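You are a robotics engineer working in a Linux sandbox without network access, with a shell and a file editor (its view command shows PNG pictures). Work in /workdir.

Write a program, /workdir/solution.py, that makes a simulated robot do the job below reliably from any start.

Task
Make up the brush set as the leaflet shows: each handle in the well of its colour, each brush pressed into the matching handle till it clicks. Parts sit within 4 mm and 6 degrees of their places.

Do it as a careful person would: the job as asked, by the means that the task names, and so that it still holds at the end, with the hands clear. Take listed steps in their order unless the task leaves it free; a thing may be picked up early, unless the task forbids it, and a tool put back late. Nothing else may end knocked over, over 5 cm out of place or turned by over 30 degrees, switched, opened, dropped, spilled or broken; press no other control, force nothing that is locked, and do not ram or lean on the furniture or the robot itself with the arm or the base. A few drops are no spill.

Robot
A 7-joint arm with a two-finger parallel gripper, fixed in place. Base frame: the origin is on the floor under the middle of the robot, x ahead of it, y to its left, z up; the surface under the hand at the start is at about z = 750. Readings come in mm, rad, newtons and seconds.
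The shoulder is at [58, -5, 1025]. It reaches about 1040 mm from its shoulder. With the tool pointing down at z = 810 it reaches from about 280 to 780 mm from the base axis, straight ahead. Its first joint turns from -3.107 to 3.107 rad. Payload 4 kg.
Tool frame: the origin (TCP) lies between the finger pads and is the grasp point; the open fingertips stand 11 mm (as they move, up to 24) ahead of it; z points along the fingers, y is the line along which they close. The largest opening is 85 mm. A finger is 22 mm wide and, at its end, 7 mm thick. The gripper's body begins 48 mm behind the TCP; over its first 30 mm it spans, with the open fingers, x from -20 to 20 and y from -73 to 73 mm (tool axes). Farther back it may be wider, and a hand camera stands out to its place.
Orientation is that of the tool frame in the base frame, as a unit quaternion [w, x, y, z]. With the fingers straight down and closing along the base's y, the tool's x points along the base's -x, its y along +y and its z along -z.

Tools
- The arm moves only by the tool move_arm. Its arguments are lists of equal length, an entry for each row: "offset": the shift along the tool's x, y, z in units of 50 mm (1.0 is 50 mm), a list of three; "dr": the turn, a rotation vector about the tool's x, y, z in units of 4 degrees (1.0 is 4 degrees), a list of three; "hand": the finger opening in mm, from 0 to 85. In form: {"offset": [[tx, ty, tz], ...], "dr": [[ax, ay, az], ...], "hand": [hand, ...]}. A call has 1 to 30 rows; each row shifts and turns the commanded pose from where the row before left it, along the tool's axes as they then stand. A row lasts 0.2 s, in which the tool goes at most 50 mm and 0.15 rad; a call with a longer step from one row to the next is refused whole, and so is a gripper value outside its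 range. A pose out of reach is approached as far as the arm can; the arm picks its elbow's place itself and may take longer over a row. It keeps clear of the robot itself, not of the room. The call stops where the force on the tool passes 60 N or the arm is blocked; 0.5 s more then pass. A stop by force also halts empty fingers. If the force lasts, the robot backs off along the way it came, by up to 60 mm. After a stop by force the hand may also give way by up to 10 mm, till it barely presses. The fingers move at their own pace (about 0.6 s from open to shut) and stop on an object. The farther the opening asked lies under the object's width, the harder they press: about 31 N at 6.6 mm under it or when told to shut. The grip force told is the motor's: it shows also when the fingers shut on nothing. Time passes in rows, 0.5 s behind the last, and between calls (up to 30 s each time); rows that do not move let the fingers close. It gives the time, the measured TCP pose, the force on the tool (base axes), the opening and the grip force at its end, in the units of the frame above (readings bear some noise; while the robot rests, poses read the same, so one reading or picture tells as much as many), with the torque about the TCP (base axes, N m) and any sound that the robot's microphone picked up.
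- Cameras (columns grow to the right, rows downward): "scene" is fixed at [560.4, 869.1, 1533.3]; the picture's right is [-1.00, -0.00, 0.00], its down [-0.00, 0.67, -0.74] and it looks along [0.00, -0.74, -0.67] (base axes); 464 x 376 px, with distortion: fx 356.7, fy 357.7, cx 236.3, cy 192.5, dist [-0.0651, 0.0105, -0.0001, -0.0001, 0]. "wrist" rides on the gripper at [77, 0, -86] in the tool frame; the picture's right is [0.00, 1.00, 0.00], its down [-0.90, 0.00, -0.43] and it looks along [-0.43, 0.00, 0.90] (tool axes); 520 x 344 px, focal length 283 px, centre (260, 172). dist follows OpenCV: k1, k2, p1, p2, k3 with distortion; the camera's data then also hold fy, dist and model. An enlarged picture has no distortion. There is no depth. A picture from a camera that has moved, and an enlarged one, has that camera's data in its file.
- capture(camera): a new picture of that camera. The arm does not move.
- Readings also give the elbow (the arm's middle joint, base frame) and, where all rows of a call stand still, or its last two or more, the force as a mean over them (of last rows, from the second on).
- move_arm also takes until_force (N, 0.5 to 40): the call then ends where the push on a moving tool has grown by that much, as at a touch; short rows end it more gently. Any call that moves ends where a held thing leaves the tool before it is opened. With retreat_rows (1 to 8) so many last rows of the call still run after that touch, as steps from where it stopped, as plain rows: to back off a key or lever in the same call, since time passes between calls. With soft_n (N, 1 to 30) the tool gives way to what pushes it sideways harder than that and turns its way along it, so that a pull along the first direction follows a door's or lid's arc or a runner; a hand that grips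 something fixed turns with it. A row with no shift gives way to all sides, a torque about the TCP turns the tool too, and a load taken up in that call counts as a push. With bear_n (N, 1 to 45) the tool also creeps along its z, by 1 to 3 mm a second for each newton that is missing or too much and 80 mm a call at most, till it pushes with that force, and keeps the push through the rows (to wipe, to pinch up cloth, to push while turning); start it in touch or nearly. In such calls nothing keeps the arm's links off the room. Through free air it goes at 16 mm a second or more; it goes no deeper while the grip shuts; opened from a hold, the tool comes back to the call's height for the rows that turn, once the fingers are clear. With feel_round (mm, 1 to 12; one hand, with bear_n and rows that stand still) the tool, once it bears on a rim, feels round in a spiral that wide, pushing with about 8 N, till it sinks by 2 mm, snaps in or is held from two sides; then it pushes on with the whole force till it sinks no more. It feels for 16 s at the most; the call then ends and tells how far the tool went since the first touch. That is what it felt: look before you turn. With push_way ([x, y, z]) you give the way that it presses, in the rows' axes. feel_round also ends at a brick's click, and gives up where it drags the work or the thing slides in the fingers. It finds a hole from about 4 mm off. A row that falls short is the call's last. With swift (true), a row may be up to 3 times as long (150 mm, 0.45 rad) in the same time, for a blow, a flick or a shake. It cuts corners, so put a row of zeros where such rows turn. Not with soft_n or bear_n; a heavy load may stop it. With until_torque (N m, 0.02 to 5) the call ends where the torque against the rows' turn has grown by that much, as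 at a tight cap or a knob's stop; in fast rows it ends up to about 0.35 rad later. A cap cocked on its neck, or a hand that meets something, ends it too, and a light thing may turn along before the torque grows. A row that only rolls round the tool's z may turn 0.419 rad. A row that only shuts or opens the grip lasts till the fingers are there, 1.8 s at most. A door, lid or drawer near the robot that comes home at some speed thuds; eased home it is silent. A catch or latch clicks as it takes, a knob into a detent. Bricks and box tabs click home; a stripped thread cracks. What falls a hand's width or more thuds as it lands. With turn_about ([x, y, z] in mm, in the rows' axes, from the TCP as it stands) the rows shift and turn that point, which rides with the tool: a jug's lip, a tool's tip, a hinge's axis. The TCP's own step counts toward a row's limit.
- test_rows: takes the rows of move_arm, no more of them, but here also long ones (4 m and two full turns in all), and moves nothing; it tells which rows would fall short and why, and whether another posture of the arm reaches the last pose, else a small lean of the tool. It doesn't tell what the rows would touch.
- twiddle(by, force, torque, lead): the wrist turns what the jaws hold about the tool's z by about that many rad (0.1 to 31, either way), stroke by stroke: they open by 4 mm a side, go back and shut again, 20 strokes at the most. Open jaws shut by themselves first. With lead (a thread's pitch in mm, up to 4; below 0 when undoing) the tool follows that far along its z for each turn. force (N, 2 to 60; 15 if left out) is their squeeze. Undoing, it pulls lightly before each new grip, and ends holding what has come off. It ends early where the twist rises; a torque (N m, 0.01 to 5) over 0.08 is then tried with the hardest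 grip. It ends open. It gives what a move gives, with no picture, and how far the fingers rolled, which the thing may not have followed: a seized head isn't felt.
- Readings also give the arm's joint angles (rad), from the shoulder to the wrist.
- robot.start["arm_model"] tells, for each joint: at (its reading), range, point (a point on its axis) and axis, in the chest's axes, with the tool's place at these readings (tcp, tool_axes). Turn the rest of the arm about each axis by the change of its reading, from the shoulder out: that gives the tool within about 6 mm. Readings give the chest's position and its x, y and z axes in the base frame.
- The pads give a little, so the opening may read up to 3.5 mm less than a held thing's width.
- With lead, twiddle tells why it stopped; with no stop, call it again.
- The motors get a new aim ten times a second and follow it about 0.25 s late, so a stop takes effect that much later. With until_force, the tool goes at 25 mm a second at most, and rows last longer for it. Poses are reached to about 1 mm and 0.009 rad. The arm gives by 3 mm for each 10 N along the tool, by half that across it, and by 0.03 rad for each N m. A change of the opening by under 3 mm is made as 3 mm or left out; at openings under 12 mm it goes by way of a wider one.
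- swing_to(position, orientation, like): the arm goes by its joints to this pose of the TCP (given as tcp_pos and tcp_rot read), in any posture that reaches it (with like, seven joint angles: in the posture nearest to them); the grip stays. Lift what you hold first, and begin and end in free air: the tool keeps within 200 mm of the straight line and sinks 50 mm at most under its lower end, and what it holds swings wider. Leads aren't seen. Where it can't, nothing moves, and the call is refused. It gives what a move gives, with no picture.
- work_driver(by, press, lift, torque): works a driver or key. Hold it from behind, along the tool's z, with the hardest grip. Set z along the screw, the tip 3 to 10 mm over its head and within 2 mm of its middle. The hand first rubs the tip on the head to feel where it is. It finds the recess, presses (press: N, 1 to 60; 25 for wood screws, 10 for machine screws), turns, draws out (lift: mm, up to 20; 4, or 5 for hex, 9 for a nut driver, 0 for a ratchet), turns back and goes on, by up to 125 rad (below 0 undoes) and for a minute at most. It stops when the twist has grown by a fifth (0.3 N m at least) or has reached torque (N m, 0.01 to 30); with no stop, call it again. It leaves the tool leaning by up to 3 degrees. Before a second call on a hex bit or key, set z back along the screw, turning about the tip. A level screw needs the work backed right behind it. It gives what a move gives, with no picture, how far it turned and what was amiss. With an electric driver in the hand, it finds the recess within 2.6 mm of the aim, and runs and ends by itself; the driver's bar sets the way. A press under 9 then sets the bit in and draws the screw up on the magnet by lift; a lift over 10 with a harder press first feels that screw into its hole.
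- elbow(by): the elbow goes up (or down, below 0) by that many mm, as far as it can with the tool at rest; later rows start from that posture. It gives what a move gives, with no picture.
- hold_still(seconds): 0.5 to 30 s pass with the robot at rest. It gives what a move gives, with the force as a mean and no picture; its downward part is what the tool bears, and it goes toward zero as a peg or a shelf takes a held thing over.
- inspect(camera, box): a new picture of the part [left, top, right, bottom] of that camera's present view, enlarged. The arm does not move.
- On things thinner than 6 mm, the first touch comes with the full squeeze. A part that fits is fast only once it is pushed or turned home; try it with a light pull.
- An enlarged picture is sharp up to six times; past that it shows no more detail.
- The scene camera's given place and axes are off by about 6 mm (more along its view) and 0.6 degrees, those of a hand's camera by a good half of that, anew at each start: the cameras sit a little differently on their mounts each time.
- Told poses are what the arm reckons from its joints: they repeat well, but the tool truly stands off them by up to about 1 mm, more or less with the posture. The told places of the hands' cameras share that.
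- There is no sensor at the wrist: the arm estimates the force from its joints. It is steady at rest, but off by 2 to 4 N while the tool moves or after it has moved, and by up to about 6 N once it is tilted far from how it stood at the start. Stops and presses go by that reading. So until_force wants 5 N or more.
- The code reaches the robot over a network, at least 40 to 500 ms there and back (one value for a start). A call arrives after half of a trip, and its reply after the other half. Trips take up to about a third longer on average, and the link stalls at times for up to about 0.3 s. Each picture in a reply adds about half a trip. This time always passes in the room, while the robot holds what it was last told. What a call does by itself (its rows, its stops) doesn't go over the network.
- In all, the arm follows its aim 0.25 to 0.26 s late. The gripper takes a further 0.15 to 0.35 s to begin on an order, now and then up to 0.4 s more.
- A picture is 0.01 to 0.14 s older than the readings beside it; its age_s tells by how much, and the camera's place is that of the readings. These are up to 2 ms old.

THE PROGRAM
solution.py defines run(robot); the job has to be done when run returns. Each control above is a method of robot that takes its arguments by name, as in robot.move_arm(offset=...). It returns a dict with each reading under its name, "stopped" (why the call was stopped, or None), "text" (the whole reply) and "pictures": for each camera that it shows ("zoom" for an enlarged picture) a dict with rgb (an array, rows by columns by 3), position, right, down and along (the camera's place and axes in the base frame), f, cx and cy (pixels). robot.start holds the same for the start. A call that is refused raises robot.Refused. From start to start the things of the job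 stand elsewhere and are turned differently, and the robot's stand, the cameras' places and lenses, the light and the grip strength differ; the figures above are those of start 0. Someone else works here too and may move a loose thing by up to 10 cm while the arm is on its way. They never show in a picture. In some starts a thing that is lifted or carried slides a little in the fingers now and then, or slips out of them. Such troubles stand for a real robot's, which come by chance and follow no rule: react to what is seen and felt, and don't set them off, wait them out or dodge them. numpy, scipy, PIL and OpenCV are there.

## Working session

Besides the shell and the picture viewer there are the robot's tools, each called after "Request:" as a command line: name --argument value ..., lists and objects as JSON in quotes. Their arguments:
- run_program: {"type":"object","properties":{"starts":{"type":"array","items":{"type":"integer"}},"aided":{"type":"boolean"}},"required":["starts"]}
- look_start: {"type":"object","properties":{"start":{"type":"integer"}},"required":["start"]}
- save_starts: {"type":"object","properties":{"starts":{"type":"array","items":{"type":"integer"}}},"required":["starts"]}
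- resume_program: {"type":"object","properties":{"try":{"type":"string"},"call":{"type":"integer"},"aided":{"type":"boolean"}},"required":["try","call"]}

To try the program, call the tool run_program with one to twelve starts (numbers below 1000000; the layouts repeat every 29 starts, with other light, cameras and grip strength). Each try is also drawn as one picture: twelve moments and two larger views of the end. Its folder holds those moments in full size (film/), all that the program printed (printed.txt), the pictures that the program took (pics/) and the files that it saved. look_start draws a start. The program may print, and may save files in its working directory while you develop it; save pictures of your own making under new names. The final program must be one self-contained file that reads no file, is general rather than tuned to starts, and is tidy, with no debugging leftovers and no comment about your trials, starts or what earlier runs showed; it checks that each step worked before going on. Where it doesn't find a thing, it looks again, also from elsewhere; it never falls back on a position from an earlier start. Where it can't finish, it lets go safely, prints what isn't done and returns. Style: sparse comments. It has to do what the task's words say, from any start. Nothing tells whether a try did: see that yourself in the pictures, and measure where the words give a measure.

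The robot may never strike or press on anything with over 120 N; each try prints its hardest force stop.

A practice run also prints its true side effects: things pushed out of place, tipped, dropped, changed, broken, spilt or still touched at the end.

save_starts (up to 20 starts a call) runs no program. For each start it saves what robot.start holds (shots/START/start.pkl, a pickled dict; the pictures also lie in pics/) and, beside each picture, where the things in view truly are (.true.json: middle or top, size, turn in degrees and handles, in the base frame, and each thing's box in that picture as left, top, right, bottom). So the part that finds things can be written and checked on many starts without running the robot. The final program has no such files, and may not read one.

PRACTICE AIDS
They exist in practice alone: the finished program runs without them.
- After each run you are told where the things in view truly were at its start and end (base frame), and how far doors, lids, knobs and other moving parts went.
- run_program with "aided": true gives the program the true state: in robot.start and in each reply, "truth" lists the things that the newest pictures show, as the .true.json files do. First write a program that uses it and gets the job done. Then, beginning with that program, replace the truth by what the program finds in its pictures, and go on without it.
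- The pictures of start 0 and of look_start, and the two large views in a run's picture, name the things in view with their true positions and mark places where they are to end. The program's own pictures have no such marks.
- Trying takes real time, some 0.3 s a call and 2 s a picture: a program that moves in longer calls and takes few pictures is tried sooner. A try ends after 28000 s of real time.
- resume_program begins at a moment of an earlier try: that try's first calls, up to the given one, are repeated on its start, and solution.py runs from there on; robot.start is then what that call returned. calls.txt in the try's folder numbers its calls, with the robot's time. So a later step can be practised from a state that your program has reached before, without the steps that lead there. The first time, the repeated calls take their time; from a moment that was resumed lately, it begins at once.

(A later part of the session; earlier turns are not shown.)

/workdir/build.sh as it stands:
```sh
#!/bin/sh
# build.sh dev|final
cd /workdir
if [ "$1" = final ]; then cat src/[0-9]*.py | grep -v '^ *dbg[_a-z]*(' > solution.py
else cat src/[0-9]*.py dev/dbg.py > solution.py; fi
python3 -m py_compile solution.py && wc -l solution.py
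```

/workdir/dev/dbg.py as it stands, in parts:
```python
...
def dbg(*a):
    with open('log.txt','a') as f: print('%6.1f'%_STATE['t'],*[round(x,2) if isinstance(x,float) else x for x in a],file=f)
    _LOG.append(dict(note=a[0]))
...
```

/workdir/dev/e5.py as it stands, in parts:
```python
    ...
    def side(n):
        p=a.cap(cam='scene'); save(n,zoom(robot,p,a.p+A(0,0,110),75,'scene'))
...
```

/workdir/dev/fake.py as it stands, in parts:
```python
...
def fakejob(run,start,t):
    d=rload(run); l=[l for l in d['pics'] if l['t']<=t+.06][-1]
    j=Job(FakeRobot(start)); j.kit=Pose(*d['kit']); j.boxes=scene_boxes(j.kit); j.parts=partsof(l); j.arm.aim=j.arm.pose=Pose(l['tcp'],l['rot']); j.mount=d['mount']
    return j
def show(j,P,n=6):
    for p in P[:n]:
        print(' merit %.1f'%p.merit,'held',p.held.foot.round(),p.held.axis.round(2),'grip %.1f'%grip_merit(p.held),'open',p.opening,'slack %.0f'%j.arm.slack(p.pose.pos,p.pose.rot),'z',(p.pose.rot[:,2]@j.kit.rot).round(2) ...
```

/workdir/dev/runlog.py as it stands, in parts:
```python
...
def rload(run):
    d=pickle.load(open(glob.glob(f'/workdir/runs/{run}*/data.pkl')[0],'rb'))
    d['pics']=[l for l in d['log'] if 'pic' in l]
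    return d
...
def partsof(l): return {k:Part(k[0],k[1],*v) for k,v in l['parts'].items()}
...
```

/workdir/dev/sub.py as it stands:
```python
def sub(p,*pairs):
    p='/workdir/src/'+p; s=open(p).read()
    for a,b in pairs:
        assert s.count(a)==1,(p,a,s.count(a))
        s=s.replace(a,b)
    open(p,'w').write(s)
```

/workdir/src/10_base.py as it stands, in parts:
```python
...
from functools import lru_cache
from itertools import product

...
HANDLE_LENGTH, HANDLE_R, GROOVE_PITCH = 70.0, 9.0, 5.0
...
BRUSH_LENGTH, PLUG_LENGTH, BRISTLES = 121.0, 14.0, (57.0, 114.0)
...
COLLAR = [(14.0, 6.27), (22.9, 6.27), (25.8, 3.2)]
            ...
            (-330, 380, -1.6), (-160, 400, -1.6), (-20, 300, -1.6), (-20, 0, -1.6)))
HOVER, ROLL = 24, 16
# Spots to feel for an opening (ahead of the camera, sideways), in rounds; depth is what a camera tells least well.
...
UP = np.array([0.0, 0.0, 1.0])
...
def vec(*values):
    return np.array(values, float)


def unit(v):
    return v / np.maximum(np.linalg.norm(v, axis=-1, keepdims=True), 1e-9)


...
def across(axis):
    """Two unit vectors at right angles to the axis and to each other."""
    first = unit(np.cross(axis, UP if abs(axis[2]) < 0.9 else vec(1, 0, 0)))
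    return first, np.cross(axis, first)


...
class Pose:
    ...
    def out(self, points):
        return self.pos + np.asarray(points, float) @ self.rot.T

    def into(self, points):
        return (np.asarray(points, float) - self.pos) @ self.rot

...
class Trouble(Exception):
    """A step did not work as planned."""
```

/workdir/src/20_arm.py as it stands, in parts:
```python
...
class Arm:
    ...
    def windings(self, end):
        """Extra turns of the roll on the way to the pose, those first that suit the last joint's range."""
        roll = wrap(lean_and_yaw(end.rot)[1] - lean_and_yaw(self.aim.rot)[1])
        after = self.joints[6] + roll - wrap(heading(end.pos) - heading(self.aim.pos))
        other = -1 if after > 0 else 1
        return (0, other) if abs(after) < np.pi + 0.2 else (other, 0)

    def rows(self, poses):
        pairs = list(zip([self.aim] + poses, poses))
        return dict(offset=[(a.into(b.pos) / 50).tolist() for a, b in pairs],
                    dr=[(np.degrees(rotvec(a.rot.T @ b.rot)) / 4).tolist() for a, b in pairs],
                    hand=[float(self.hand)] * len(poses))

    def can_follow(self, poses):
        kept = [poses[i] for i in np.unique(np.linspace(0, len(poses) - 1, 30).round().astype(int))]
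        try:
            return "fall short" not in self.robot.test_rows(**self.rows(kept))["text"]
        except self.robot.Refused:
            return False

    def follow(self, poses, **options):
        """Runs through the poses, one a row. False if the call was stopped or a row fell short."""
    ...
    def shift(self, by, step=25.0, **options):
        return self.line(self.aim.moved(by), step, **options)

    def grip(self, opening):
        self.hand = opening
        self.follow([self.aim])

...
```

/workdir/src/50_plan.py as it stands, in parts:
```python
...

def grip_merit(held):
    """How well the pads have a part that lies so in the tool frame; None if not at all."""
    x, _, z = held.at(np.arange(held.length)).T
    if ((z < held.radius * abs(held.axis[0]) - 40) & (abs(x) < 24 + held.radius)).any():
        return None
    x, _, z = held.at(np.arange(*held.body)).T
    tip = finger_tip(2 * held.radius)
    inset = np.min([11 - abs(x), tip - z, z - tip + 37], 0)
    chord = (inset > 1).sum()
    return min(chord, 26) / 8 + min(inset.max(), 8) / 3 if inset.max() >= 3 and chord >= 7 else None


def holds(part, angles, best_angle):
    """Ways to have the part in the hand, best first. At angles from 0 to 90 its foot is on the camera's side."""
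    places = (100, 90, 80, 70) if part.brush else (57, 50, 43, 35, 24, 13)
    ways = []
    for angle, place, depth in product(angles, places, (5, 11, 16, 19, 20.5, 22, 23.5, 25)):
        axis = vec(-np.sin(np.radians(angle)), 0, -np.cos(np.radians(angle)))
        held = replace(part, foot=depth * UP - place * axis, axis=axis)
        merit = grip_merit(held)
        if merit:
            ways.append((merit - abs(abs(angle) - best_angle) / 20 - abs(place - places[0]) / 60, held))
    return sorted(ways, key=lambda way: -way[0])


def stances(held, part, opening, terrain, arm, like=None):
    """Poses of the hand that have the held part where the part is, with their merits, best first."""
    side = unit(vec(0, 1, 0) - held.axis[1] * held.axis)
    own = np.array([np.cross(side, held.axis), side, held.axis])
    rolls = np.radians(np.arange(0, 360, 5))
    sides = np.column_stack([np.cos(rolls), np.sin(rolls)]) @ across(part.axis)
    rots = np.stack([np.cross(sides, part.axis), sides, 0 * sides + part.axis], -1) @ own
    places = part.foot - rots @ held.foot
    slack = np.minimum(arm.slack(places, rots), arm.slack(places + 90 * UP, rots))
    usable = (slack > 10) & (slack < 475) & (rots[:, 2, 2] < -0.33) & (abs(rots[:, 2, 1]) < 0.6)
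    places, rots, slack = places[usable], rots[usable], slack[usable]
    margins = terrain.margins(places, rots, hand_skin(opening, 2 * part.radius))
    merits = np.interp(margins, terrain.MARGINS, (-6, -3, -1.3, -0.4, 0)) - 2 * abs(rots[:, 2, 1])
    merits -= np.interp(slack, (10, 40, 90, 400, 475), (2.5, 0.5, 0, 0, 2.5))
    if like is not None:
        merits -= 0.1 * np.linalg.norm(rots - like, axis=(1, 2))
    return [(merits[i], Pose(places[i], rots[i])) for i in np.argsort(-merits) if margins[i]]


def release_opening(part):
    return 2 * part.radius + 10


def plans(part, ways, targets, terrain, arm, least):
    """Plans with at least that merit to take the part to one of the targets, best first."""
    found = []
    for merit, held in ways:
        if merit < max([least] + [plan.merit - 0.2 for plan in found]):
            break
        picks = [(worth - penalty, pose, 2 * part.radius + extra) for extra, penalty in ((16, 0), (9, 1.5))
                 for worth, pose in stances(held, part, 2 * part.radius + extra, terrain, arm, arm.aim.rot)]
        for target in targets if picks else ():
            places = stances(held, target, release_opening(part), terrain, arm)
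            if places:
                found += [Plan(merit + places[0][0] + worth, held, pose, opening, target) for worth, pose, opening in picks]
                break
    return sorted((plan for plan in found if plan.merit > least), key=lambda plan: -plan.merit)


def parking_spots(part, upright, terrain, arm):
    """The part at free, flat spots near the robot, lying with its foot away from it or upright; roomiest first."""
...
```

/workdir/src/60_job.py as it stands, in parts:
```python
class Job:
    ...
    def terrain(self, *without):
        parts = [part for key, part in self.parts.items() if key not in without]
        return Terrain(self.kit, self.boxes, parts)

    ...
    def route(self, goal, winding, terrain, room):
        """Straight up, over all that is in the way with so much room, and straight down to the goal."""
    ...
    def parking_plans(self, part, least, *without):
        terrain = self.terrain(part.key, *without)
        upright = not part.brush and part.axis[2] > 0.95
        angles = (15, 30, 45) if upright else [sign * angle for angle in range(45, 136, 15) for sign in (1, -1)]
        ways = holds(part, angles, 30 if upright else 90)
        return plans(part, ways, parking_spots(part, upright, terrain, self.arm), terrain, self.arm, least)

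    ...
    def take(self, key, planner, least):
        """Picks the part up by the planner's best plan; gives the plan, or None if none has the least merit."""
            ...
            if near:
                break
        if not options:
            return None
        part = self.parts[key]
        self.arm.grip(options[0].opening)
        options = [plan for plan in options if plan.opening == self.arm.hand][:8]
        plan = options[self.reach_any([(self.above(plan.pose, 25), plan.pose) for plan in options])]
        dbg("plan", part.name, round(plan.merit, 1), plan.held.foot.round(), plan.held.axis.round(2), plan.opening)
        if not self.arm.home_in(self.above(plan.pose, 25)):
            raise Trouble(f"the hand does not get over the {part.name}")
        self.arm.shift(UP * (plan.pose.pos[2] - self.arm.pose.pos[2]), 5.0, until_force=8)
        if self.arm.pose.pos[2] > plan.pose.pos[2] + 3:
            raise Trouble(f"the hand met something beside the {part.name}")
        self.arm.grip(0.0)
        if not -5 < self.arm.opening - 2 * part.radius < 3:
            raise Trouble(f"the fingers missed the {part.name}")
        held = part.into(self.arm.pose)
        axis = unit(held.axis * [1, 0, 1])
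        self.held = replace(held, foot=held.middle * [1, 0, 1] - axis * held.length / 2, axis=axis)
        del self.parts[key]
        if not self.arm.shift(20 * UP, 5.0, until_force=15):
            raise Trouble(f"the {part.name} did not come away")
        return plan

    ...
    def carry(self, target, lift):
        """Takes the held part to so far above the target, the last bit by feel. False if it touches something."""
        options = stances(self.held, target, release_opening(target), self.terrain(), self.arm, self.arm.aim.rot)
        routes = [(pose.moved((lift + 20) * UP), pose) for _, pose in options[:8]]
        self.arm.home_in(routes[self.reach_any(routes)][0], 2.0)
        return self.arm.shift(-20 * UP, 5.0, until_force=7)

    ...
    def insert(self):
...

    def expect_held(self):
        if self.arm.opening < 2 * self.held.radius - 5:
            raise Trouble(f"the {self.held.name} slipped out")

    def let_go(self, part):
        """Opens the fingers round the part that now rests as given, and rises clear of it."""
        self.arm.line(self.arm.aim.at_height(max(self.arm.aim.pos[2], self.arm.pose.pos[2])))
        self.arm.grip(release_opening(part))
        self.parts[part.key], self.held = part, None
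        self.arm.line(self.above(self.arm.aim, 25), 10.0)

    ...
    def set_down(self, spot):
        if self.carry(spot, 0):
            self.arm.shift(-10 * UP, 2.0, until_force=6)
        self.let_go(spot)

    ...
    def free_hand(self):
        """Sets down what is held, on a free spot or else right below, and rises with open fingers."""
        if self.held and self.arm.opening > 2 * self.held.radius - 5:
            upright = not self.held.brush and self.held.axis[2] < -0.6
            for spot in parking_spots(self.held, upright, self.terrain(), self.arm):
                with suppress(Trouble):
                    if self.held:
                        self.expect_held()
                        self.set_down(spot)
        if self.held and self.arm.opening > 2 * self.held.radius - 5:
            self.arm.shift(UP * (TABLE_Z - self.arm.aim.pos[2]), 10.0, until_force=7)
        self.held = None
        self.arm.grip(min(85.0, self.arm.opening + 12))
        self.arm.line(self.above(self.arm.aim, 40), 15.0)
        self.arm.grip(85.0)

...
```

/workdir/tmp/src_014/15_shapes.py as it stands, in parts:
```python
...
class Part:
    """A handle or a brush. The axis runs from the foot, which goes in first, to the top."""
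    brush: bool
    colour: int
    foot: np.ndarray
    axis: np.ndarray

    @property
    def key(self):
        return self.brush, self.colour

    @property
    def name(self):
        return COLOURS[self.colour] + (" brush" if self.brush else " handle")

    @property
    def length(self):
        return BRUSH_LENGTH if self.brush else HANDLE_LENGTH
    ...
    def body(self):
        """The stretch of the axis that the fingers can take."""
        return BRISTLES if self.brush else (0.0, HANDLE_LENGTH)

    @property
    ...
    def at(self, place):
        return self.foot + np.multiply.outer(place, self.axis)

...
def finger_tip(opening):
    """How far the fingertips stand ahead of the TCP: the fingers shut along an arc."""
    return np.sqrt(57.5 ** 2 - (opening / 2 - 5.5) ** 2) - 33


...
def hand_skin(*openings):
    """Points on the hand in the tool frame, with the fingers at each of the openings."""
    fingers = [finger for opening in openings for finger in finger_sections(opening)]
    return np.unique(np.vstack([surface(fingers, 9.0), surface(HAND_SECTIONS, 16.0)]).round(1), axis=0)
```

```bash
cd /workdir; python3 - <<'E'
import sys; sys.path.insert(0,'dev')
from sub import sub
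sub('15_shapes.py',
('''    axis: np.ndarray

    @property
    def key''','''    axis: np.ndarray
    grasp: str = "body"

    @property
    def key'''),
('''        """The stretch of the axis that the fingers can take."""
        return BRISTLES if self.brush else (0.0, HANDLE_LENGTH)
''','''        """The thick stretch of the axis."""
        return BRISTLES if self.brush else (0.0, HANDLE_LENGTH)

    @property
    def width(self):
        """What the fingers have between them."""
        return {"body": 2 * self.radius, "collar": 2 * COLLAR[0][1], "ends": self.length}[self.grasp]
'''))
s=open('src/50_plan.py').read()
a=s.index("def grip_merit("); b=s.index("def stances(")
s=s[:a]+'''def grip_merit(held):
    """How well the pads have a part that lies so in the tool frame; None if not at all."""
    x, _, z = held.at(np.arange(held.length)).T
    if ((z < held.radius * abs(held.axis[0]) - 40) & (abs(x) < 24 + held.radius)).any():
        return None
    x, _, z = held.at(np.arange(*((COLLAR[0][0], COLLAR[1][0]) if held.grasp == "collar" else held.body))).T
    tip = finger_tip(held.width)
    inset = np.min([11 - abs(x), tip - z, z - tip + 37], 0)
    chord = (inset > 1).sum()
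    return min(chord, 26) / 8 + min(inset.max(), 8) / 3 if inset.max() >= 3 and chord >= 7 else None


def holds(part, angles, best_angle):
    """Ways to have the part in the hand, with merits. At angles from 0 to 90 its foot is on the camera's side."""
    places = (18.5,) if part.grasp == "collar" else (100, 90, 80, 70) if part.brush else (57, 50, 43, 35, 24, 13)
    for angle, place, depth in product(angles, places, (5, 11, 16, 19, 20.5, 22, 23.5, 25)):
        axis = vec(-np.sin(np.radians(angle)), 0, -np.cos(np.radians(angle)))
        held = replace(part, foot=depth * UP - place * axis, axis=axis)
        if merit := grip_merit(held):
            yield merit - abs(abs(angle) - best_angle) / 20 - abs(place - places[0]) / 60, held


def spare_holds(part):
    """For a part whose sides are hemmed in: a brush by its collar, a handle by its ends."""
    if part.brush:
        yield from holds(replace(part, grasp="collar"), np.outer((1, -1), (75, 90, 105, 120, 135)).flat, 90)
    for sign, x, z in () if part.brush else product((1, -1), (0, -4, 4, -7, 7), (9, 11, 13)):
        held = replace(part, foot=vec(x, -sign * part.length / 2, z), axis=vec(0, sign, 0), grasp="ends")
        yield grip_merit(held) - 2, held


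'''+s[b:]
open('src/50_plan.py','w').write(s)
sub('50_plan.py',
("    side = unit(vec(0, 1, 0) - held.axis[1] * held.axis)\n","    side = across(held.axis)[0]\n"),
("hand_skin(opening, 2 * part.radius))","hand_skin(opening, held.width))"),
('''def release_opening(part):
    return 2 * part.radius + 10


''',''),
("    for merit, held in ways:\n        if merit < max","    for merit, held in sorted(ways, key=lambda way: -way[0]):\n        if merit < max"),
('''        picks = [(worth - penalty, pose, 2 * part.radius + extra) for extra, penalty in ((16, 0), (9, 1.5))
                 for worth, pose in stances(held, part, 2 * part.radius + extra, terrain, arm, arm.aim.rot)]''',
'''        picks = [(worth - penalty, pose, held.width + extra) for extra, penalty in ((15, 0), (9, 1.5))
                 for worth, pose in stances(held, part, held.width + extra, terrain, arm, arm.aim.rot)]'''),
("release_opening(part)","held.width + RELEASE"))
sub('10_base.py',("HOVER, ROLL = 24, 16","HOVER, ROLL, RELEASE = 24, 16, 10"))
sub('60_job.py',
("        ways = holds(part, angles, 30 if upright else 90)\n","        ways = list(holds(part, angles, 30) if upright else chain(holds(part, angles, 90), spare_holds(part)))\n"),
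("self.arm.opening - 2 * part.radius < 3","self.arm.opening - plan.held.width < 3"),
('''        axis = unit(held.axis * [1, 0, 1])
        self.held = replace(held, foot''','''        axis = plan.held.axis if plan.held.grasp == "ends" else unit(held.axis * [1, 0, 1])
        self.held = replace(plan.held, foot'''),
("release_opening(target)","self.held.width + RELEASE"),
('''        if self.arm.opening < 2 * self.held.radius - 5:
''','''        if not self.holding():
'''),
('''    def expect_held(self):''','''    def holding(self):
        return bool(self.held) and self.arm.opening > self.held.width - 5

    def expect_held(self):'''),
('''        self.arm.grip(release_opening(part))
        self.parts[part.key], self.held = part, None''','''        self.arm.grip(self.held.width + RELEASE)
        self.parts[part.key], self.held = replace(part, grasp="body"), None'''),
('''        if self.held and self.arm.opening > 2 * self.held.radius - 5:
            upright = not self.held.brush and self.held.axis[2] < -0.6
            for spot in parking_spots(self.held, upright, self.terrain(), self.arm):
                with suppress(Trouble):
                    if self.held:
                        self.expect_held()
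                        self.set_down(spot)
        if self.held and self.arm.opening > 2 * self.held.radius - 5:
''','''        if self.holding():
            upright = not self.held.brush and self.held.axis[2] < -0.6
            for spot in parking_spots(self.held, upright, self.terrain(), self.arm):
                with suppress(Trouble):
                    if self.holding():
                        self.set_down(spot)
        if self.holding():
'''),
('dbg("plan", part.name, round(plan.merit, 1), plan.held.foot.round(), plan.held.axis.round(2), plan.opening)','dbg("plan", part.name, round(plan.merit, 1), plan.held.foot.round(), plan.held.axis.round(2), plan.opening, plan.held.grasp)'))
sub('10_base.py',("from itertools import product","from itertools import chain, product"))
E
grep -n "radius" src/60_job.py
cat > dev/e8.py <<'E'


# ---- stress test: every part is dropped once on its way
_dropped=set(); _travel=Job.travel
def _drop_travel(self,goal,then=()):
    if self.held and self.held.key not in _dropped:
        rng=np.random.default_rng(int(abs(self.arm.pose.pos.sum())*1000)%2**31)
        for winding in self.arm.windings(goal):
            path=self.route(goal,winding,self.terrain(),25)
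            if self.arm.can_follow(path+list(then)):
                _dropped.add(self.held.key); w=min(85,self.held.width+14)
                way=np.cumsum([np.linalg.norm(a.pos-b.pos)+8 for a,b in zip([self.arm.aim]+path,path)])
                n=int(np.searchsorted(way,rng.uniform(0,way[-1])))
                if n>20: self.arm.follow(path[:n-10]); path=path[n-10:]; n=10
                path=path[:n+4]; rows=self.arm.rows(path); n=max(0,n-1)
                rows['hand']=[0.]*n+[w]*(len(path)-n)
                self.arm.take(self.robot.move_arm(**rows)); self.arm.aim=self.arm.pose
                self.arm.grip(w); self.arm.shift(40*UP)
                dbg('DROP',self.held.name,self.kit.into(path[min(n+1,len(path)-1)].out(self.held.middle)).round())
                self.held=None
                raise Trouble('dropped on purpose')
    return _travel(self,goal,then)
Job.travel=_drop_travel
_print=print
def print(*a,**k):
    if k or not str(a[0]).startswith('Looking'): _print(*a,**k)
E
./build.sh dev; cat > tmp/t33.py <<'E'
import sys; sys.path.insert(0,'/workdir/dev')
from fake import *
for run,s,t,key in (('017_start42',42,700,(True,2)),('017_start10',10,646,(True,5)),('017_start49',49,100,(False,0))):
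    j=fakejob(run,s,t)
    if key not in j.parts:
        d=rload(run); j.parts[key]=[partsof(l)[key] for l in d['pics'] if key in l['parts']][-1]
    p=j.parts[key]; print(run,j.kit.into(p.foot).round(),p.axis.round(2))
    for pl in (j.direct_plans,j.parking_plans):
        t0=time.time(); P=pl(p,-np.inf); print(round(time.time()-t0,1),[x.held.grasp for x in P[:2]]); show(j,P,2)
E
python3 tmp/t33.py
```

```text
88:                view.hide(part.rings([(0, part.radius), (part.length, part.radius)], grow=3))
255:        view.hide(part.rings([(part.length - 8, part.radius), (part.length + 15, part.radius)]))
257:            strip = part.rings([(BRISTLES[0] - 5, 0.4 * part.radius), (part.length, 0.4 * part.radius)])
258:            view.hide(strip + side * part.radius * self.arm.pose.rot[:, 1])
408:        height = centre[2] - part.radius - self.kit.pos[2]
1471 solution.py
017_start42 [-77. -96.  53.] [ 0.88  0.48 -0.02]
0.3 []
1.6 ['collar', 'collar']
 merit 2.3 held [18.  0. 14.] [-0.97  0.    0.26] grip 3.3 open 27.54 slack 134 z [ 0.21  0.12 -0.97] y [-0.48  0.88 -0.  ]
 merit 2.3 held [18.  0. 19.] [-1.  0. -0.] grip 3.0 open 27.54 slack 69 z [ 0.03 -0.08 -1.  ] y [-0.48  0.87 -0.09]
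017_start10 [  78. -203.    4.] [-0.91  0.29  0.29]
1.1 ['body', 'body']
 merit -8.0 held [61.  0. 59.] [-0.87  0.   -0.5 ] grip 2.3 open 45.0 slack 155 z [ 0.35  0.28 -0.9 ] y [-0.39 -0.83 -0.4 ]
 merit -8.3 held [66.  0. 46.] [-0.94  0.   -0.34] grip 2.5 open 45.0 slack 99 z [ 0.19  0.36 -0.91] y [-0.39 -0.83 -0.4 ]
1.5 ['body', 'body']
 merit -5.5 held [87.  0. 45.] [-0.97  0.   -0.26] grip 2.4 open 51.0 slack 97 z [ 0.15  0.46 -0.88] y [-0.4  -0.78 -0.48]
 merit -5.6 held [87.  0. 45.] [-0.97  0.   -0.26] grip 2.4 open 51.0 slack 103 z [ 0.18  0.52 -0.83] y [-0.41 -0.73 -0.55]
017_start49 [  1. 402.   9.] [-0.1 -1.   0. ]
1.0 ['body', 'body']
 merit -0.1 held [33.  0. 53.] [-0.77  0.   -0.64] grip 2.9 open 33.0 slack 51 z [ 0.07  0.64 -0.77] y [ 0.99 -0.1  -0.  ]
 merit -0.3 held [37.  0. 46.] [-0.87  0.   -0.5 ] grip 2.1 open 33.0 slack 50 z [ 0.13  0.49 -0.86] y [ 0.99 -0.1   0.09]
1.1 ['body', 'body']
 merit -0.3 held [37.  0. 46.] [-0.87  0.   -0.5 ] grip 2.1 open 33.0 slack 50 z [ 0.13  0.49 -0.86] y [ 0.99 -0.1   0.09]
 merit -0.5 held [-37.   0.  46.] [ 0.87  0.   -0.5 ] grip 2.1 open 33.0 slack 50 z [ 0.13  0.49 -0.86] y [-0.99  0.1  -0.09]
```

```bash
cd /workdir; ./build.sh dev; cat dev/e8.py >> solution.py
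```

```text
1471 solution.py
```

Request:
run_program --starts '[31,33,34,36,37,38,44,45,71,54]' --aided true

```text
start 31: the program ran to its end; ended at 3017 s after 2135 calls; force stops 0; side effects: set brush orange on the floor; picture: runs/018_start31/film.png
truly, at the start (base frame, mm): red brush handle middle [629.0, 195.0, 797.0], turned -106.0 degrees; orange brush handle middle [633.0, 255.0, 797.0], turned -34.0 degrees; yellow brush handle middle [548.0, 139.0, 797.0], turned 131.0 degrees; green brush handle middle [585.0, 169.0, 797.0], turned 145.0 degrees; blue brush handle middle [530.0, 207.0, 797.0], turned -83.0 degrees; purple brush handle middle [536.0, 436.0, 785.0], turned 84.0 degrees; red tube brush middle [665.0, -138.0, 824.0], turned 0.0 degrees; orange tube brush middle [535.0, -202.0, 824.0], turned 0.0 degrees; yellow tube brush middle [600.0, -138.0, 824.0], turned 0.0 degrees; green tube brush middle [665.0, -202.0, 824.0], turned 0.0 degrees; blue tube brush middle [513.0, -48.0, 777.0], turned 8.0 degrees; purple tube brush middle [559.0, 38.0, 780.0], turned 3.0 degrees; brush set kit board middle [635.0, 80.0, 764.0], turned -90.0 degrees; white brush stand middle [730.0, 80.0, 778.0], turned -90.0 degrees
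truly, at the end (base frame, mm): red brush handle middle [737.0, 194.0, 803.0], turned 106.0 degrees; orange brush handle middle [737.0, 148.0, 803.0], turned 36.0 degrees; yellow brush handle middle [737.0, 102.0, 803.0], turned -165.0 degrees; green brush handle middle [738.0, 57.0, 803.0], turned -139.0 degrees; blue brush handle middle [738.0, 10.0, 803.0], turned -4.0 degrees; purple brush handle middle [737.0, -36.0, 803.0], turned 61.0 degrees; red tube brush middle [737.0, 194.0, 885.0], turned 24.0 degrees; yellow tube brush middle [737.0, 102.0, 885.0], turned 55.0 degrees; green tube brush middle [845.0, 48.0, 763.0], turned 166.0 degrees; blue tube brush middle [738.0, 10.0, 885.0], turned 39.0 degrees; purple tube brush middle [737.0, -36.0, 885.0], turned -158.0 degrees; brush set kit board middle [635.0, 80.0, 764.0], turned -90.0 degrees; white brush stand middle [730.0, 80.0, 778.0], turned -90.0 degrees
Not in place: orange brush, green brush

start 33: the program ran to its end; ended at 3495 s after 2964 calls; force stops 1, the hardest at 60 N; side effects: set brush orange on the floor; picture: runs/018_start33/film.png
truly, at the start (base frame, mm): red brush handle middle [622.0, 311.0, 797.0], turned 137.0 degrees; orange brush handle middle [439.0, 250.0, 785.0], turned -1.0 degrees; yellow brush handle middle [487.0, 274.0, 797.0], turned -171.0 degrees; green brush handle middle [703.0, 494.0, 785.0], turned -95.0 degrees; blue brush handle middle [719.0, 326.0, 797.0], turned 126.0 degrees; purple brush handle middle [462.0, 152.0, 797.0], turned -167.0 degrees; red tube brush middle [665.0, -88.0, 824.0], turned 0.0 degrees; orange tube brush middle [535.0, -152.0, 824.0], turned 0.0 degrees; yellow tube brush middle [600.0, -88.0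, 824.0], turned 0.0 degrees; green tube brush middle [665.0, -152.0, 824.0], turned 0.0 degrees; blue tube brush middle [481.0, 50.0, 776.0], turned -131.0 degrees; purple tube brush middle [721.0, -227.0, 768.0], turned -95.0 degrees; brush set kit board middle [635.0, 130.0, 764.0], turned -90.0 degrees; white brush stand middle [730.0, 130.0, 778.0], turned -90.0 degrees
truly, at the end (base frame, mm): red brush handle middle [738.0, 244.0, 803.0], turned 135.0 degrees; orange brush handle middle [738.0, 198.0, 803.0], turned 5.0 degrees; yellow brush handle middle [737.0, 153.0, 803.0], turned -75.0 degrees; green brush handle middle [738.0, 106.0, 803.0], turned -92.0 degrees; blue brush handle middle [737.0, 60.0, 803.0], turned -86.0 degrees; purple brush handle middle [738.0, 14.0, 803.0], turned -86.0 degrees; red tube brush middle [740.0, 79.0, 800.0], turned 139.0 degrees; yellow tube brush middle [737.0, 153.0, 885.0], turned 171.0 degrees; green tube brush middle [738.0, 106.0, 885.0], turned 60.0 degrees; blue tube brush middle [737.0, 60.0, 885.0], turned 92.0 degrees; purple tube brush middle [738.0, 14.0, 885.0], turned -65.0 degrees; brush set kit board middle [635.0, 130.0, 764.0], turned -90.0 degrees; white brush stand middle [730.0, 130.0, 778.0], turned -90.0 degrees
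Not in place: red brush, orange brush

start 34: the program ran to its end; ended at 1913 s after 1291 calls; force stops 0; side effects: none; picture: runs/018_start34/film.png
truly, at the start (base frame, mm): red brush handle middle [553.0, 445.0, 785.0], turned -74.0 degrees; orange brush handle middle [521.0, 160.0, 797.0], turned 115.0 degrees; yellow brush handle middle [738.0, 384.0, 797.0], turned -126.0 degrees; green brush handle middle [437.0, 91.0, 785.0], turned -17.0 degrees; blue brush handle middle [735.0, 314.0, 797.0], turned -117.0 degrees; purple brush handle middle [542.0, 46.0, 797.0], turned 143.0 degrees; red tube brush middle [665.0, -138.0, 824.0], turned 0.0 degrees; orange tube brush middle [535.0, -202.0, 824.0], turned 0.0 degrees; yellow tube brush middle [600.0, -138.0, 824.0], turned 0.0 degrees; green tube brush middle [665.0, -202.0, 824.0], turned 0.0 degrees; blue tube brush middle [580.0, -359.0, 765.0], turned -90.0 degrees; purple tube brush middle [458.0, -197.0, 780.0], turned -31.0 degrees; brush set kit board middle [635.0, 80.0, 764.0], turned -90.0 degrees; white brush stand middle [730.0, 80.0, 778.0], turned -90.0 degrees
truly, at the end (base frame, mm): red brush handle middle [737.0, 195.0, 803.0], turned -55.0 degrees; orange brush handle middle [738.0, 148.0, 803.0], turned 177.0 degrees; yellow brush handle middle [737.0, 102.0, 803.0], turned -49.0 degrees; green brush handle middle [737.0, 56.0, 803.0], turned 54.0 degrees; blue brush handle middle [737.0, 10.0, 803.0], turned -102.0 degrees; purple brush handle middle [739.0, -36.0, 803.0], turned 151.0 degrees; red tube brush middle [737.0, 195.0, 885.0], turned -20.0 degrees; orange tube brush middle [738.0, 148.0, 885.0], turned 30.0 degrees; yellow tube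 brush middle [737.0, 102.0, 885.0], turned 149.0 degrees; green tube brush middle [737.0, 56.0, 885.0], turned 25.0 degrees; blue tube brush middle [737.0, 10.0, 885.0], turned -136.0 degrees; purple tube brush middle [739.0, -36.0, 885.0], turned 140.0 degrees; brush set kit board middle [635.0, 80.0, 764.0], turned -90.0 degrees; white brush stand middle [730.0, 80.0, 778.0], turned -90.0 degrees
The brush set is made up.

start 36: the program ran to its end; ended at 3405 s after 2357 calls; force stops 0; side effects: set brush blue on the floor; picture: runs/018_start36/film.png
truly, at the start (base frame, mm): red brush handle middle [415.0, 248.0, 759.0], turned -90.0 degrees; orange brush handle middle [649.0, 165.0, 797.0], turned 28.0 degrees; yellow brush handle middle [577.0, 230.0, 797.0], turned 10.0 degrees; green brush handle middle [599.0, 156.0, 797.0], turned -35.0 degrees; blue brush handle middle [615.0, 224.0, 797.0], turned -118.0 degrees; purple brush handle middle [462.0, 331.0, 797.0], turned 15.0 degrees; red tube brush middle [665.0, -138.0, 824.0], turned 0.0 degrees; orange tube brush middle [535.0, -202.0, 824.0], turned 0.0 degrees; yellow tube brush middle [600.0, -138.0, 824.0], turned 0.0 degrees; green tube brush middle [665.0, -202.0, 824.0], turned 0.0 degrees; blue tube brush middle [444.0, 180.0, 767.0], turned -61.0 degrees; purple tube brush middle [420.0, -85.0, 767.0], turned -152.0 degrees
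truly, at the end (base frame, mm): red brush handle middle [738.0, 195.0, 803.0], turned -48.0 degrees; orange brush handle middle [738.0, 149.0, 803.0], turned 47.0 degrees; yellow brush handle middle [737.0, 102.0, 803.0], turned 95.0 degrees; green brush handle middle [737.0, 58.0, 803.0], turned 45.0 degrees; blue brush handle middle [737.0, 11.0, 803.0], turned 73.0 degrees; purple brush handle middle [737.0, -36.0, 803.0], turned 41.0 degrees; red tube brush middle [840.0, -30.0, 753.0], turned 155.0 degrees; orange tube brush middle [738.0, 149.0, 885.0], turned 35.0 degrees; yellow tube brush middle [638.0, 29.0, 772.0], turned 138.0 degrees; green tube brush middle [737.0, 58.0, 885.0], turned 70.0 degrees; purple tube brush middle [737.0, -36.0, 885.0], turned 57.0 degrees; brush set kit board middle [635.0, 80.0, 764.0], turned -90.0 degrees; white brush stand middle [730.0, 80.0, 778.0], turned -90.0 degrees
Not in place: red brush, yellow brush, blue brush

start 37: the program ran to its end; ended at 2155 s after 1607 calls; force stops 0; side effects: none; picture: runs/018_start37/film.png
truly, at the start (base frame, mm): red brush handle middle [481.0, 261.0, 797.0], turned 166.0 degrees; orange brush handle middle [501.0, 78.0, 797.0], turned 114.0 degrees; yellow brush handle middle [465.0, 172.0, 797.0], turned 16.0 degrees; green brush handle middle [598.0, 398.0, 797.0], turned 103.0 degrees; blue brush handle middle [678.0, 441.0, 785.0], turned -168.0 degrees; purple brush handle middle [625.0, 160.0, 797.0], turned 151.0 degrees; red tube brush middle [665.0, -138.0, 824.0], turned 0.0 degrees; orange tube brush middle [535.0, -202.0, 824.0], turned 0.0 degrees; yellow tube brush middle [600.0, -138.0, 824.0], turned 0.0 degrees; green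 tube brush middle [665.0, -202.0, 824.0], turned 0.0 degrees; blue tube brush middle [450.0, -24.0, 767.0], turned 169.0 degrees; purple tube brush middle [557.0, -22.0, 780.0], turned 132.0 degrees; brush set kit board middle [635.0, 80.0, 764.0], turned -90.0 degrees; carton of handles middle [610.0, 590.0, 805.0], turned -90.0 degrees; white brush stand middle [730.0, 80.0, 778.0], turned -90.0 degrees
truly, at the end (base frame, mm): red brush handle middle [738.0, 194.0, 803.0], turned 160.0 degrees; orange brush handle middle [737.0, 148.0, 803.0], turned 31.0 degrees; yellow brush handle middle [737.0, 102.0, 803.0], turned 93.0 degrees; green brush handle middle [737.0, 56.0, 803.0], turned 48.0 degrees; blue brush handle middle [738.0, 10.0, 803.0], turned 157.0 degrees; purple brush handle middle [739.0, -36.0, 803.0], turned 2.0 degrees; red tube brush middle [738.0, 194.0, 885.0], turned 156.0 degrees; orange tube brush middle [737.0, 148.0, 885.0], turned 33.0 degrees; yellow tube brush middle [737.0, 102.0, 885.0], turned -135.0 degrees; green tube brush middle [737.0, 56.0, 885.0], turned 85.0 degrees; blue tube brush middle [738.0, 10.0, 885.0], turned -155.0 degrees; purple tube brush middle [739.0, -36.0, 885.0], turned -10.0 degrees; brush set kit board middle [635.0, 80.0, 764.0], turned -90.0 degrees; white brush stand middle [730.0, 80.0, 778.0], turned -90.0 degrees
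The brush set is made up.

start 38: the program ran to its end; ended at 3480 s after 2408 calls; force stops 0; side effects: set brush purple is still touched; picture: runs/018_start38/film.png
truly, at the start (base frame, mm): red brush handle middle [438.0, 323.0, 785.0], turned 53.0 degrees; orange brush handle middle [491.0, 170.0, 797.0], turned -85.0 degrees; yellow brush handle middle [722.0, 357.0, 797.0], turned 66.0 degrees; green brush handle middle [512.0, 75.0, 797.0], turned 64.0 degrees; blue brush handle middle [478.0, 309.0, 797.0], turned -64.0 degrees; purple brush handle middle [595.0, 175.0, 797.0], turned -28.0 degrees; red tube brush middle [665.0, -138.0, 824.0], turned 0.0 degrees; orange tube brush middle [535.0, -202.0, 824.0], turned 0.0 degrees; yellow tube brush middle [600.0, -138.0, 824.0], turned 0.0 degrees; green tube brush middle [665.0, -202.0, 824.0], turned 0.0 degrees; blue tube brush middle [726.0, -240.0, 777.0], turned -80.0 degrees; purple tube brush middle [437.0, -30.0, 767.0], turned -177.0 degrees; brush set kit board middle [635.0, 80.0, 764.0], turned -90.0 degrees; white brush stand middle [730.0, 80.0, 778.0], turned -90.0 degrees
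truly, at the end (base frame, mm): red brush handle middle [738.0, 195.0, 803.0], turned 56.0 degrees; orange brush handle middle [738.0, 150.0, 803.0], turned -121.0 degrees; yellow brush handle middle [738.0, 103.0, 803.0], turned 30.0 degrees; green brush handle middle [737.0, 56.0, 803.0], turned 136.0 degrees; blue brush handle middle [738.0, 10.0, 803.0], turned -12.0 degrees; purple brush handle middle [738.0, -34.0, 803.0], turned 156.0 degrees; red tube brush middle [786.0, 180.0, 782.0], turned -82.0 degrees; orange tube brush middle [738.0, 150.0, 885.0], turned 16.0 degrees; yellow tube brush middle [803.0, 87.0, 779.0], turned 73.0 degrees; green tube brush middle [737.0, 56.0, 885.0], turned -105.0 degrees; blue tube brush middle [738.0, 10.0, 885.0], turned -130.0 degrees; purple tube brush middle [173.0, -42.0, 752.0], turned -180.0 degrees; brush set kit board middle [635.0, 80.0, 764.0], turned -90.0 degrees; white brush stand middle [730.0, 80.0, 778.0], turned -90.0 degrees
Not in place: red brush, yellow brush, purple brush

start 44: the program ran to its end; ended at 4139 s after 2319 calls; force stops 0; side effects: set brush purple on the floor; picture: runs/018_start44/film.png
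truly, at the start (base frame, mm): red brush handle middle [572.0, 94.0, 797.0], turned 52.0 degrees; orange brush handle middle [754.0, 359.0, 797.0], turned -121.0 degrees; yellow brush handle middle [493.0, 363.0, 797.0], turned 65.0 degrees; green brush handle middle [448.0, 181.0, 785.0], turned -105.0 degrees; blue brush handle middle [451.0, 235.0, 785.0], turned 162.0 degrees; purple brush handle middle [658.0, 362.0, 797.0], turned 95.0 degrees; red tube brush middle [665.0, -38.0, 824.0], turned 0.0 degrees; orange tube brush middle [535.0, -102.0, 824.0], turned 0.0 degrees; yellow tube brush middle [600.0, -38.0, 824.0], turned 0.0 degrees; green tube brush middle [665.0, -102.0, 824.0], turned 0.0 degrees; blue tube brush middle [735.0, -45.0, 777.0], turned -47.0 degrees; purple tube brush middle [511.0, 159.0, 780.0], turned -21.0 degrees
truly, at the end (base frame, mm): red brush handle middle [738.0, 295.0, 803.0], turned 53.0 degrees; orange brush handle middle [737.0, 250.0, 803.0], turned 109.0 degrees; yellow brush handle middle [738.0, 203.0, 803.0], turned 140.0 degrees; green brush handle middle [737.0, 157.0, 803.0], turned 15.0 degrees; blue brush handle middle [737.0, 110.0, 803.0], turned -126.0 degrees; purple brush handle middle [737.0, 66.0, 803.0], turned 106.0 degrees; red tube brush middle [833.0, 341.0, 756.0], turned 7.0 degrees; orange tube brush middle [737.0, 250.0, 885.0], turned -55.0 degrees; yellow tube brush middle [764.0, 222.0, 803.0], turned 70.0 degrees; green tube brush middle [737.0, 157.0, 885.0], turned 45.0 degrees; blue tube brush middle [737.0, 110.0, 885.0], turned -80.0 degrees; brush set kit board middle [635.0, 180.0, 764.0], turned -90.0 degrees; white brush stand middle [730.0, 180.0, 778.0], turned -90.0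 degrees
Not in place: red brush, yellow brush, purple brush

start 45: the program ran to its end; ended at 2886 s after 1690 calls; force stops 0; side effects: none; picture: runs/018_start45/film.png
truly, at the start (base frame, mm): red brush handle middle [626.0, 471.0, 785.0], turned -20.0 degrees; orange brush handle middle [758.0, 389.0, 797.0], turned -105.0 degrees; yellow brush handle middle [487.0, 440.0, 797.0], turned 80.0 degrees; green brush handle middle [491.0, 131.0, 797.0], turned 98.0 degrees; blue brush handle middle [645.0, 232.0, 797.0], turned 135.0 degrees; purple brush handle middle [546.0, 125.0, 797.0], turned 122.0 degrees; red tube brush middle [665.0, -88.0, 824.0], turned 0.0 degrees; orange tube brush middle [535.0, -152.0, 824.0], turned 0.0 degrees; yellow tube brush middle [600.0, -88.0, 824.0], turned 0.0 degrees; green tube brush middle [665.0, -152.0, 824.0], turned 0.0 degrees; blue tube brush middle [534.0, -14.0, 776.0], turned 76.0 degrees; purple tube brush middle [396.0, -53.0, 767.0], turned 141.0 degrees; brush set kit board middle [635.0, 130.0, 764.0], turned -90.0 degrees
truly, at the end (base frame, mm): red brush handle middle [737.0, 245.0, 803.0], turned -31.0 degrees; orange brush handle middle [738.0, 199.0, 803.0], turned 120.0 degrees; yellow brush handle middle [737.0, 152.0, 803.0], turned -15.0 degrees; green brush handle middle [737.0, 106.0, 803.0], turned -158.0 degrees; blue brush handle middle [738.0, 61.0, 803.0], turned -100.0 degrees; purple brush handle middle [737.0, 16.0, 803.0], turned -153.0 degrees; red tube brush middle [737.0, 245.0, 885.0], turned -80.0 degrees; orange tube brush middle [738.0, 199.0, 885.0], turned -110.0 degrees; yellow tube brush middle [737.0, 152.0, 885.0], turned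 -7.0 degrees; green tube brush middle [737.0, 106.0, 885.0], turned -101.0 degrees; blue tube brush middle [738.0, 61.0, 885.0], turned -51.0 degrees; brush set kit board middle [635.0, 130.0, 764.0], turned -90.0 degrees; white brush stand middle [730.0, 130.0, 778.0], turned -90.0 degrees
Not in place: purple brush

start 71: the program ran to its end; ended at 5116 s after 2934 calls; force stops 0; side effects: none; picture: runs/018_start71/film.png
truly, at the start (base frame, mm): red brush handle middle [592.0, 312.0, 797.0], turned -94.0 degrees; orange brush handle middle [761.0, 417.0, 797.0], turned 154.0 degrees; yellow brush handle middle [613.0, 163.0, 797.0], turned -99.0 degrees; green brush handle middle [663.0, 263.0, 797.0], turned 70.0 degrees; blue brush handle middle [658.0, 210.0, 797.0], turned 94.0 degrees; purple brush handle middle [593.0, 480.0, 785.0], turned -148.0 degrees; red tube brush middle [715.0, -88.0, 824.0], turned 0.0 degrees; orange tube brush middle [585.0, -152.0, 824.0], turned 0.0 degrees; yellow tube brush middle [650.0, -88.0, 824.0], turned 0.0 degrees; green tube brush middle [715.0, -152.0, 824.0], turned 0.0 degrees; blue tube brush middle [572.0, -32.0, 776.0], turned 96.0 degrees; purple tube brush middle [760.0, -220.0, 768.0], turned -78.0 degrees; brush set kit board middle [685.0, 130.0, 764.0], turned -90.0 degrees; white brush stand middle [780.0, 130.0, 778.0], turned -90.0 degrees
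truly, at the end (base frame, mm): red brush handle middle [787.0, 244.0, 803.0], turned -76.0 degrees; orange brush handle middle [882.0, 283.0, 765.0], turned 55.0 degrees; yellow brush handle middle [788.0, 152.0, 803.0], turned -96.0 degrees; green brush handle middle [788.0, 107.0, 803.0], turned 95.0 degrees; blue brush handle middle [788.0, 61.0, 803.0], turned 157.0 degrees; purple brush handle middle [870.0, 169.0, 768.0], turned 84.0 degrees; red tube brush middle [706.0, 22.0, 768.0], turned -17.0 degrees; orange tube brush middle [585.0, -152.0, 824.0], turned 0.0 degrees; yellow tube brush middle [951.0, 32.0, 760.0], turned 31.0 degrees; green tube brush middle [872.0, 88.0, 763.0], turned -4.0 degrees; blue tube brush middle [788.0, 61.0, 885.0], turned -139.0 degrees; purple tube brush middle [764.0, -220.0, 768.0], turned 10.0 degrees; brush set kit board middle [685.0, 130.0, 764.0], turned -90.0 degrees; white brush stand middle [780.0, 130.0, 778.0], turned -90.0 degrees
Not in place: orange handle, purple handle, red brush, orange brush, yellow brush, green brush, purple brush

start 54: the program ran to its end; ended at 3159 s after 2004 calls; force stops 0; side effects: none; picture: runs/018_start54/film.png
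truly, at the start (base frame, mm): red brush handle middle [531.0, -447.0, 785.0], turned -80.0 degrees; orange brush handle middle [458.0, -464.0, 797.0], turned -17.0 degrees; yellow brush handle middle [609.0, -706.0, 797.0], turned 57.0 degrees; green brush handle middle [305.0, -556.0, 797.0], turned -139.0 degrees; blue brush handle middle [405.0, -603.0, 797.0], turned 26.0 degrees; purple brush handle middle [367.0, -442.0, 785.0], turned -150.0 degrees; red tube brush middle [62.0, -665.0, 824.0], turned -90.0 degrees; orange tube brush middle [-2.0, -535.0, 824.0], turned -90.0 degrees; yellow tube brush middle [62.0, -600.0, 824.0], turned -90.0 degrees; green tube brush middle [-2.0, -665.0, 824.0], turned -90.0 degrees; blue tube brush middle [158.0, -541.0, 777.0], turned -44.0 degrees; purple tube brush middle [-26.0, -394.0, 768.0], turned -83.0 degrees
truly, at the end (base frame, mm): red brush handle middle [395.0, -737.0, 803.0], turned -48.0 degrees; orange brush handle middle [349.0, -737.0, 803.0], turned -136.0 degrees; yellow brush handle middle [304.0, -737.0, 803.0], turned 99.0 degrees; green brush handle middle [257.0, -738.0, 803.0], turned -89.0 degrees; blue brush handle middle [210.0, -738.0, 803.0], turned 46.0 degrees; purple brush handle middle [164.0, -738.0, 803.0], turned -93.0 degrees; red tube brush middle [539.0, -725.0, 768.0], turned -84.0 degrees; orange tube brush middle [349.0, -737.0, 885.0], turned -49.0 degrees; yellow tube brush middle [393.0, -823.0, 760.0], turned 89.0 degrees; green tube brush middle [257.0, -738.0, 885.0], turned -144.0 degrees; blue tube brush middle [210.0, -738.0, 885.0], turned 61.0 degrees; purple tube brush middle [131.0, -129.0, 63.0], turned 167.0 degrees; brush set kit board middle [280.0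, -635.0, 764.0], turned 180.0 degrees
Not in place: red brush, yellow brush, purple brush
```

```bash
cd /workdir; cat > dev/drops.py <<'E'
import sys,glob,re,itertools
for f in sorted(glob.glob(f'/workdir/runs/{sys.argv[1]}*/log.txt')):
    ev=[]
    for l in open(f):
        w=l.split()
        if w[1]=='DROP': ev.append('\n  %s %s%s %s:'%(w[0],w[2][:3],w[3][0],re.sub(r'[ .]+',' ',l[l.index('['):].strip())))
        elif w[1]=='TROUBLE' and 'purpose' not in l:
            m=' '.join(w[2:]); m=re.sub(r'(the )?(\w\w\w)\w* (b|h)(rush|andle)',r'\2\3',m).replace('is not in sight','?').replace('no way to take','X').replace('is not where it was','gone')
            ev.append(m[:34])
        elif w[1]=='plan' and w[-1]!='body': ev.append(w[-1])
    out=' '.join(k+('*%d'%n if n>1 else '')+('' if k[0]=='\n' else ';') for k,n in ((k,len(list(g))) for k,g in itertools.groupby(ev)))
    L=out.split('\n'); print('==',f.split('/')[-2],len(L)-1,'drops',L[0]); print('\n'.join(l for l in L[1:] if not l.strip().endswith(':')))
E
python3 dev/drops.py 018
```

```text
== 018_start31 12 drops 
  1121.5 orab [-165 -256 193 ]: orab ?*7; 
  1874.2 yelb [-34 -72 165 ]: collar; 
  2078.4 greb [ -9 -132 181 ]: X greb*7; 
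== 018_start33 12 drops 
  234.9 orah [-275 124 148 ]: ends; 
  951.6 redb [-13 -74 181 ]: redb gone; X redb*6; 
  1545.9 orab [-31 -56 192 ]: orab ?*7; 
  2344.0 yelb [ -53 -105 152 ]: collar; 
  2935.5 purb [ 6 -233 118 ]: no way to get there*2;
== 018_start34 12 drops 
  1529.3 yelb [ -95 -176 126 ]: collar; 
== 018_start36 12 drops 
  123.7 redh [-204 67 57 ]: the fingers missed redh; 
  1005.1 redb [-20 -99 181 ]: X redb*7; 
  1717.3 yelb [ -55 -116 148 ]: yelb ?*7; 
  2528.9 blub [-51 -14 209 ]: blub ?*7; 
== 018_start37 12 drops 
  936.3 redb [ -45 -171 130 ]: collar; 
  1542.5 greb [ 8 -23 192 ]: no way to get there*2; X greb*2; no way to get there;
== 018_start38 11 drops 
  349.5 orah [-33 76 126 ]: ends; 
  1093.3 redb [ 7 59 185 ]: X redb*7; 
  1766.4 yelb [ -2 -3 192 ]: no way to get there; X yelb; no way to get there*4; X yelb; 
  2633.9 greb [ 5 -51 193 ]: purb ?*8;
== 018_start44 12 drops 
  1158.4 redb [ 8 87 192 ]: X redb*7; 
  1761.5 orab [-173 -262 158 ]: collar; 
  1962.6 yelb [-18 -38 181 ]: X yelb; yelb ?*3; X yelb; yelb ?; no way to get there; 
  3365.0 purb [-70 -79 169 ]: purb ?*7;
== 018_start45 12 drops 
  1131.3 redb [ -35 -150 130 ]: collar; 
  1733.4 greb [ 5 -51 192 ]: stopped in row 20: the arm was blo*2; collar; 
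  2167.1 purb [ -62 -134 168 ]: purb ?*7;
== 018_start54 12 drops 
  281.4 orah [-34 97 118 ]: ends; 
  1011.0 redb [ 8 88 192 ]: X redb*7; 
  1696.8 yelb [ -9 -24 184 ]: X yelb*7; 
  2481.6 purb [-270 -284 74 ]: purb ?*7;
== 018_start71 10 drops 
  277.2 orah [ 14 96 140 ]: X orah*7; 
  1207.7 bluh [-106 64 81 ]: bluh gone; 
  1447.8 purh [ 4 -10 155 ]: no way to get there*7; 
  2111.9 redb [ -27 -124 132 ]: redb ?*7; 
  3054.6 yelb [ -7 -10 186 ]: yelb ?*7; 
  3959.7 greb [ 8 -23 192 ]: X greb*7; 
```

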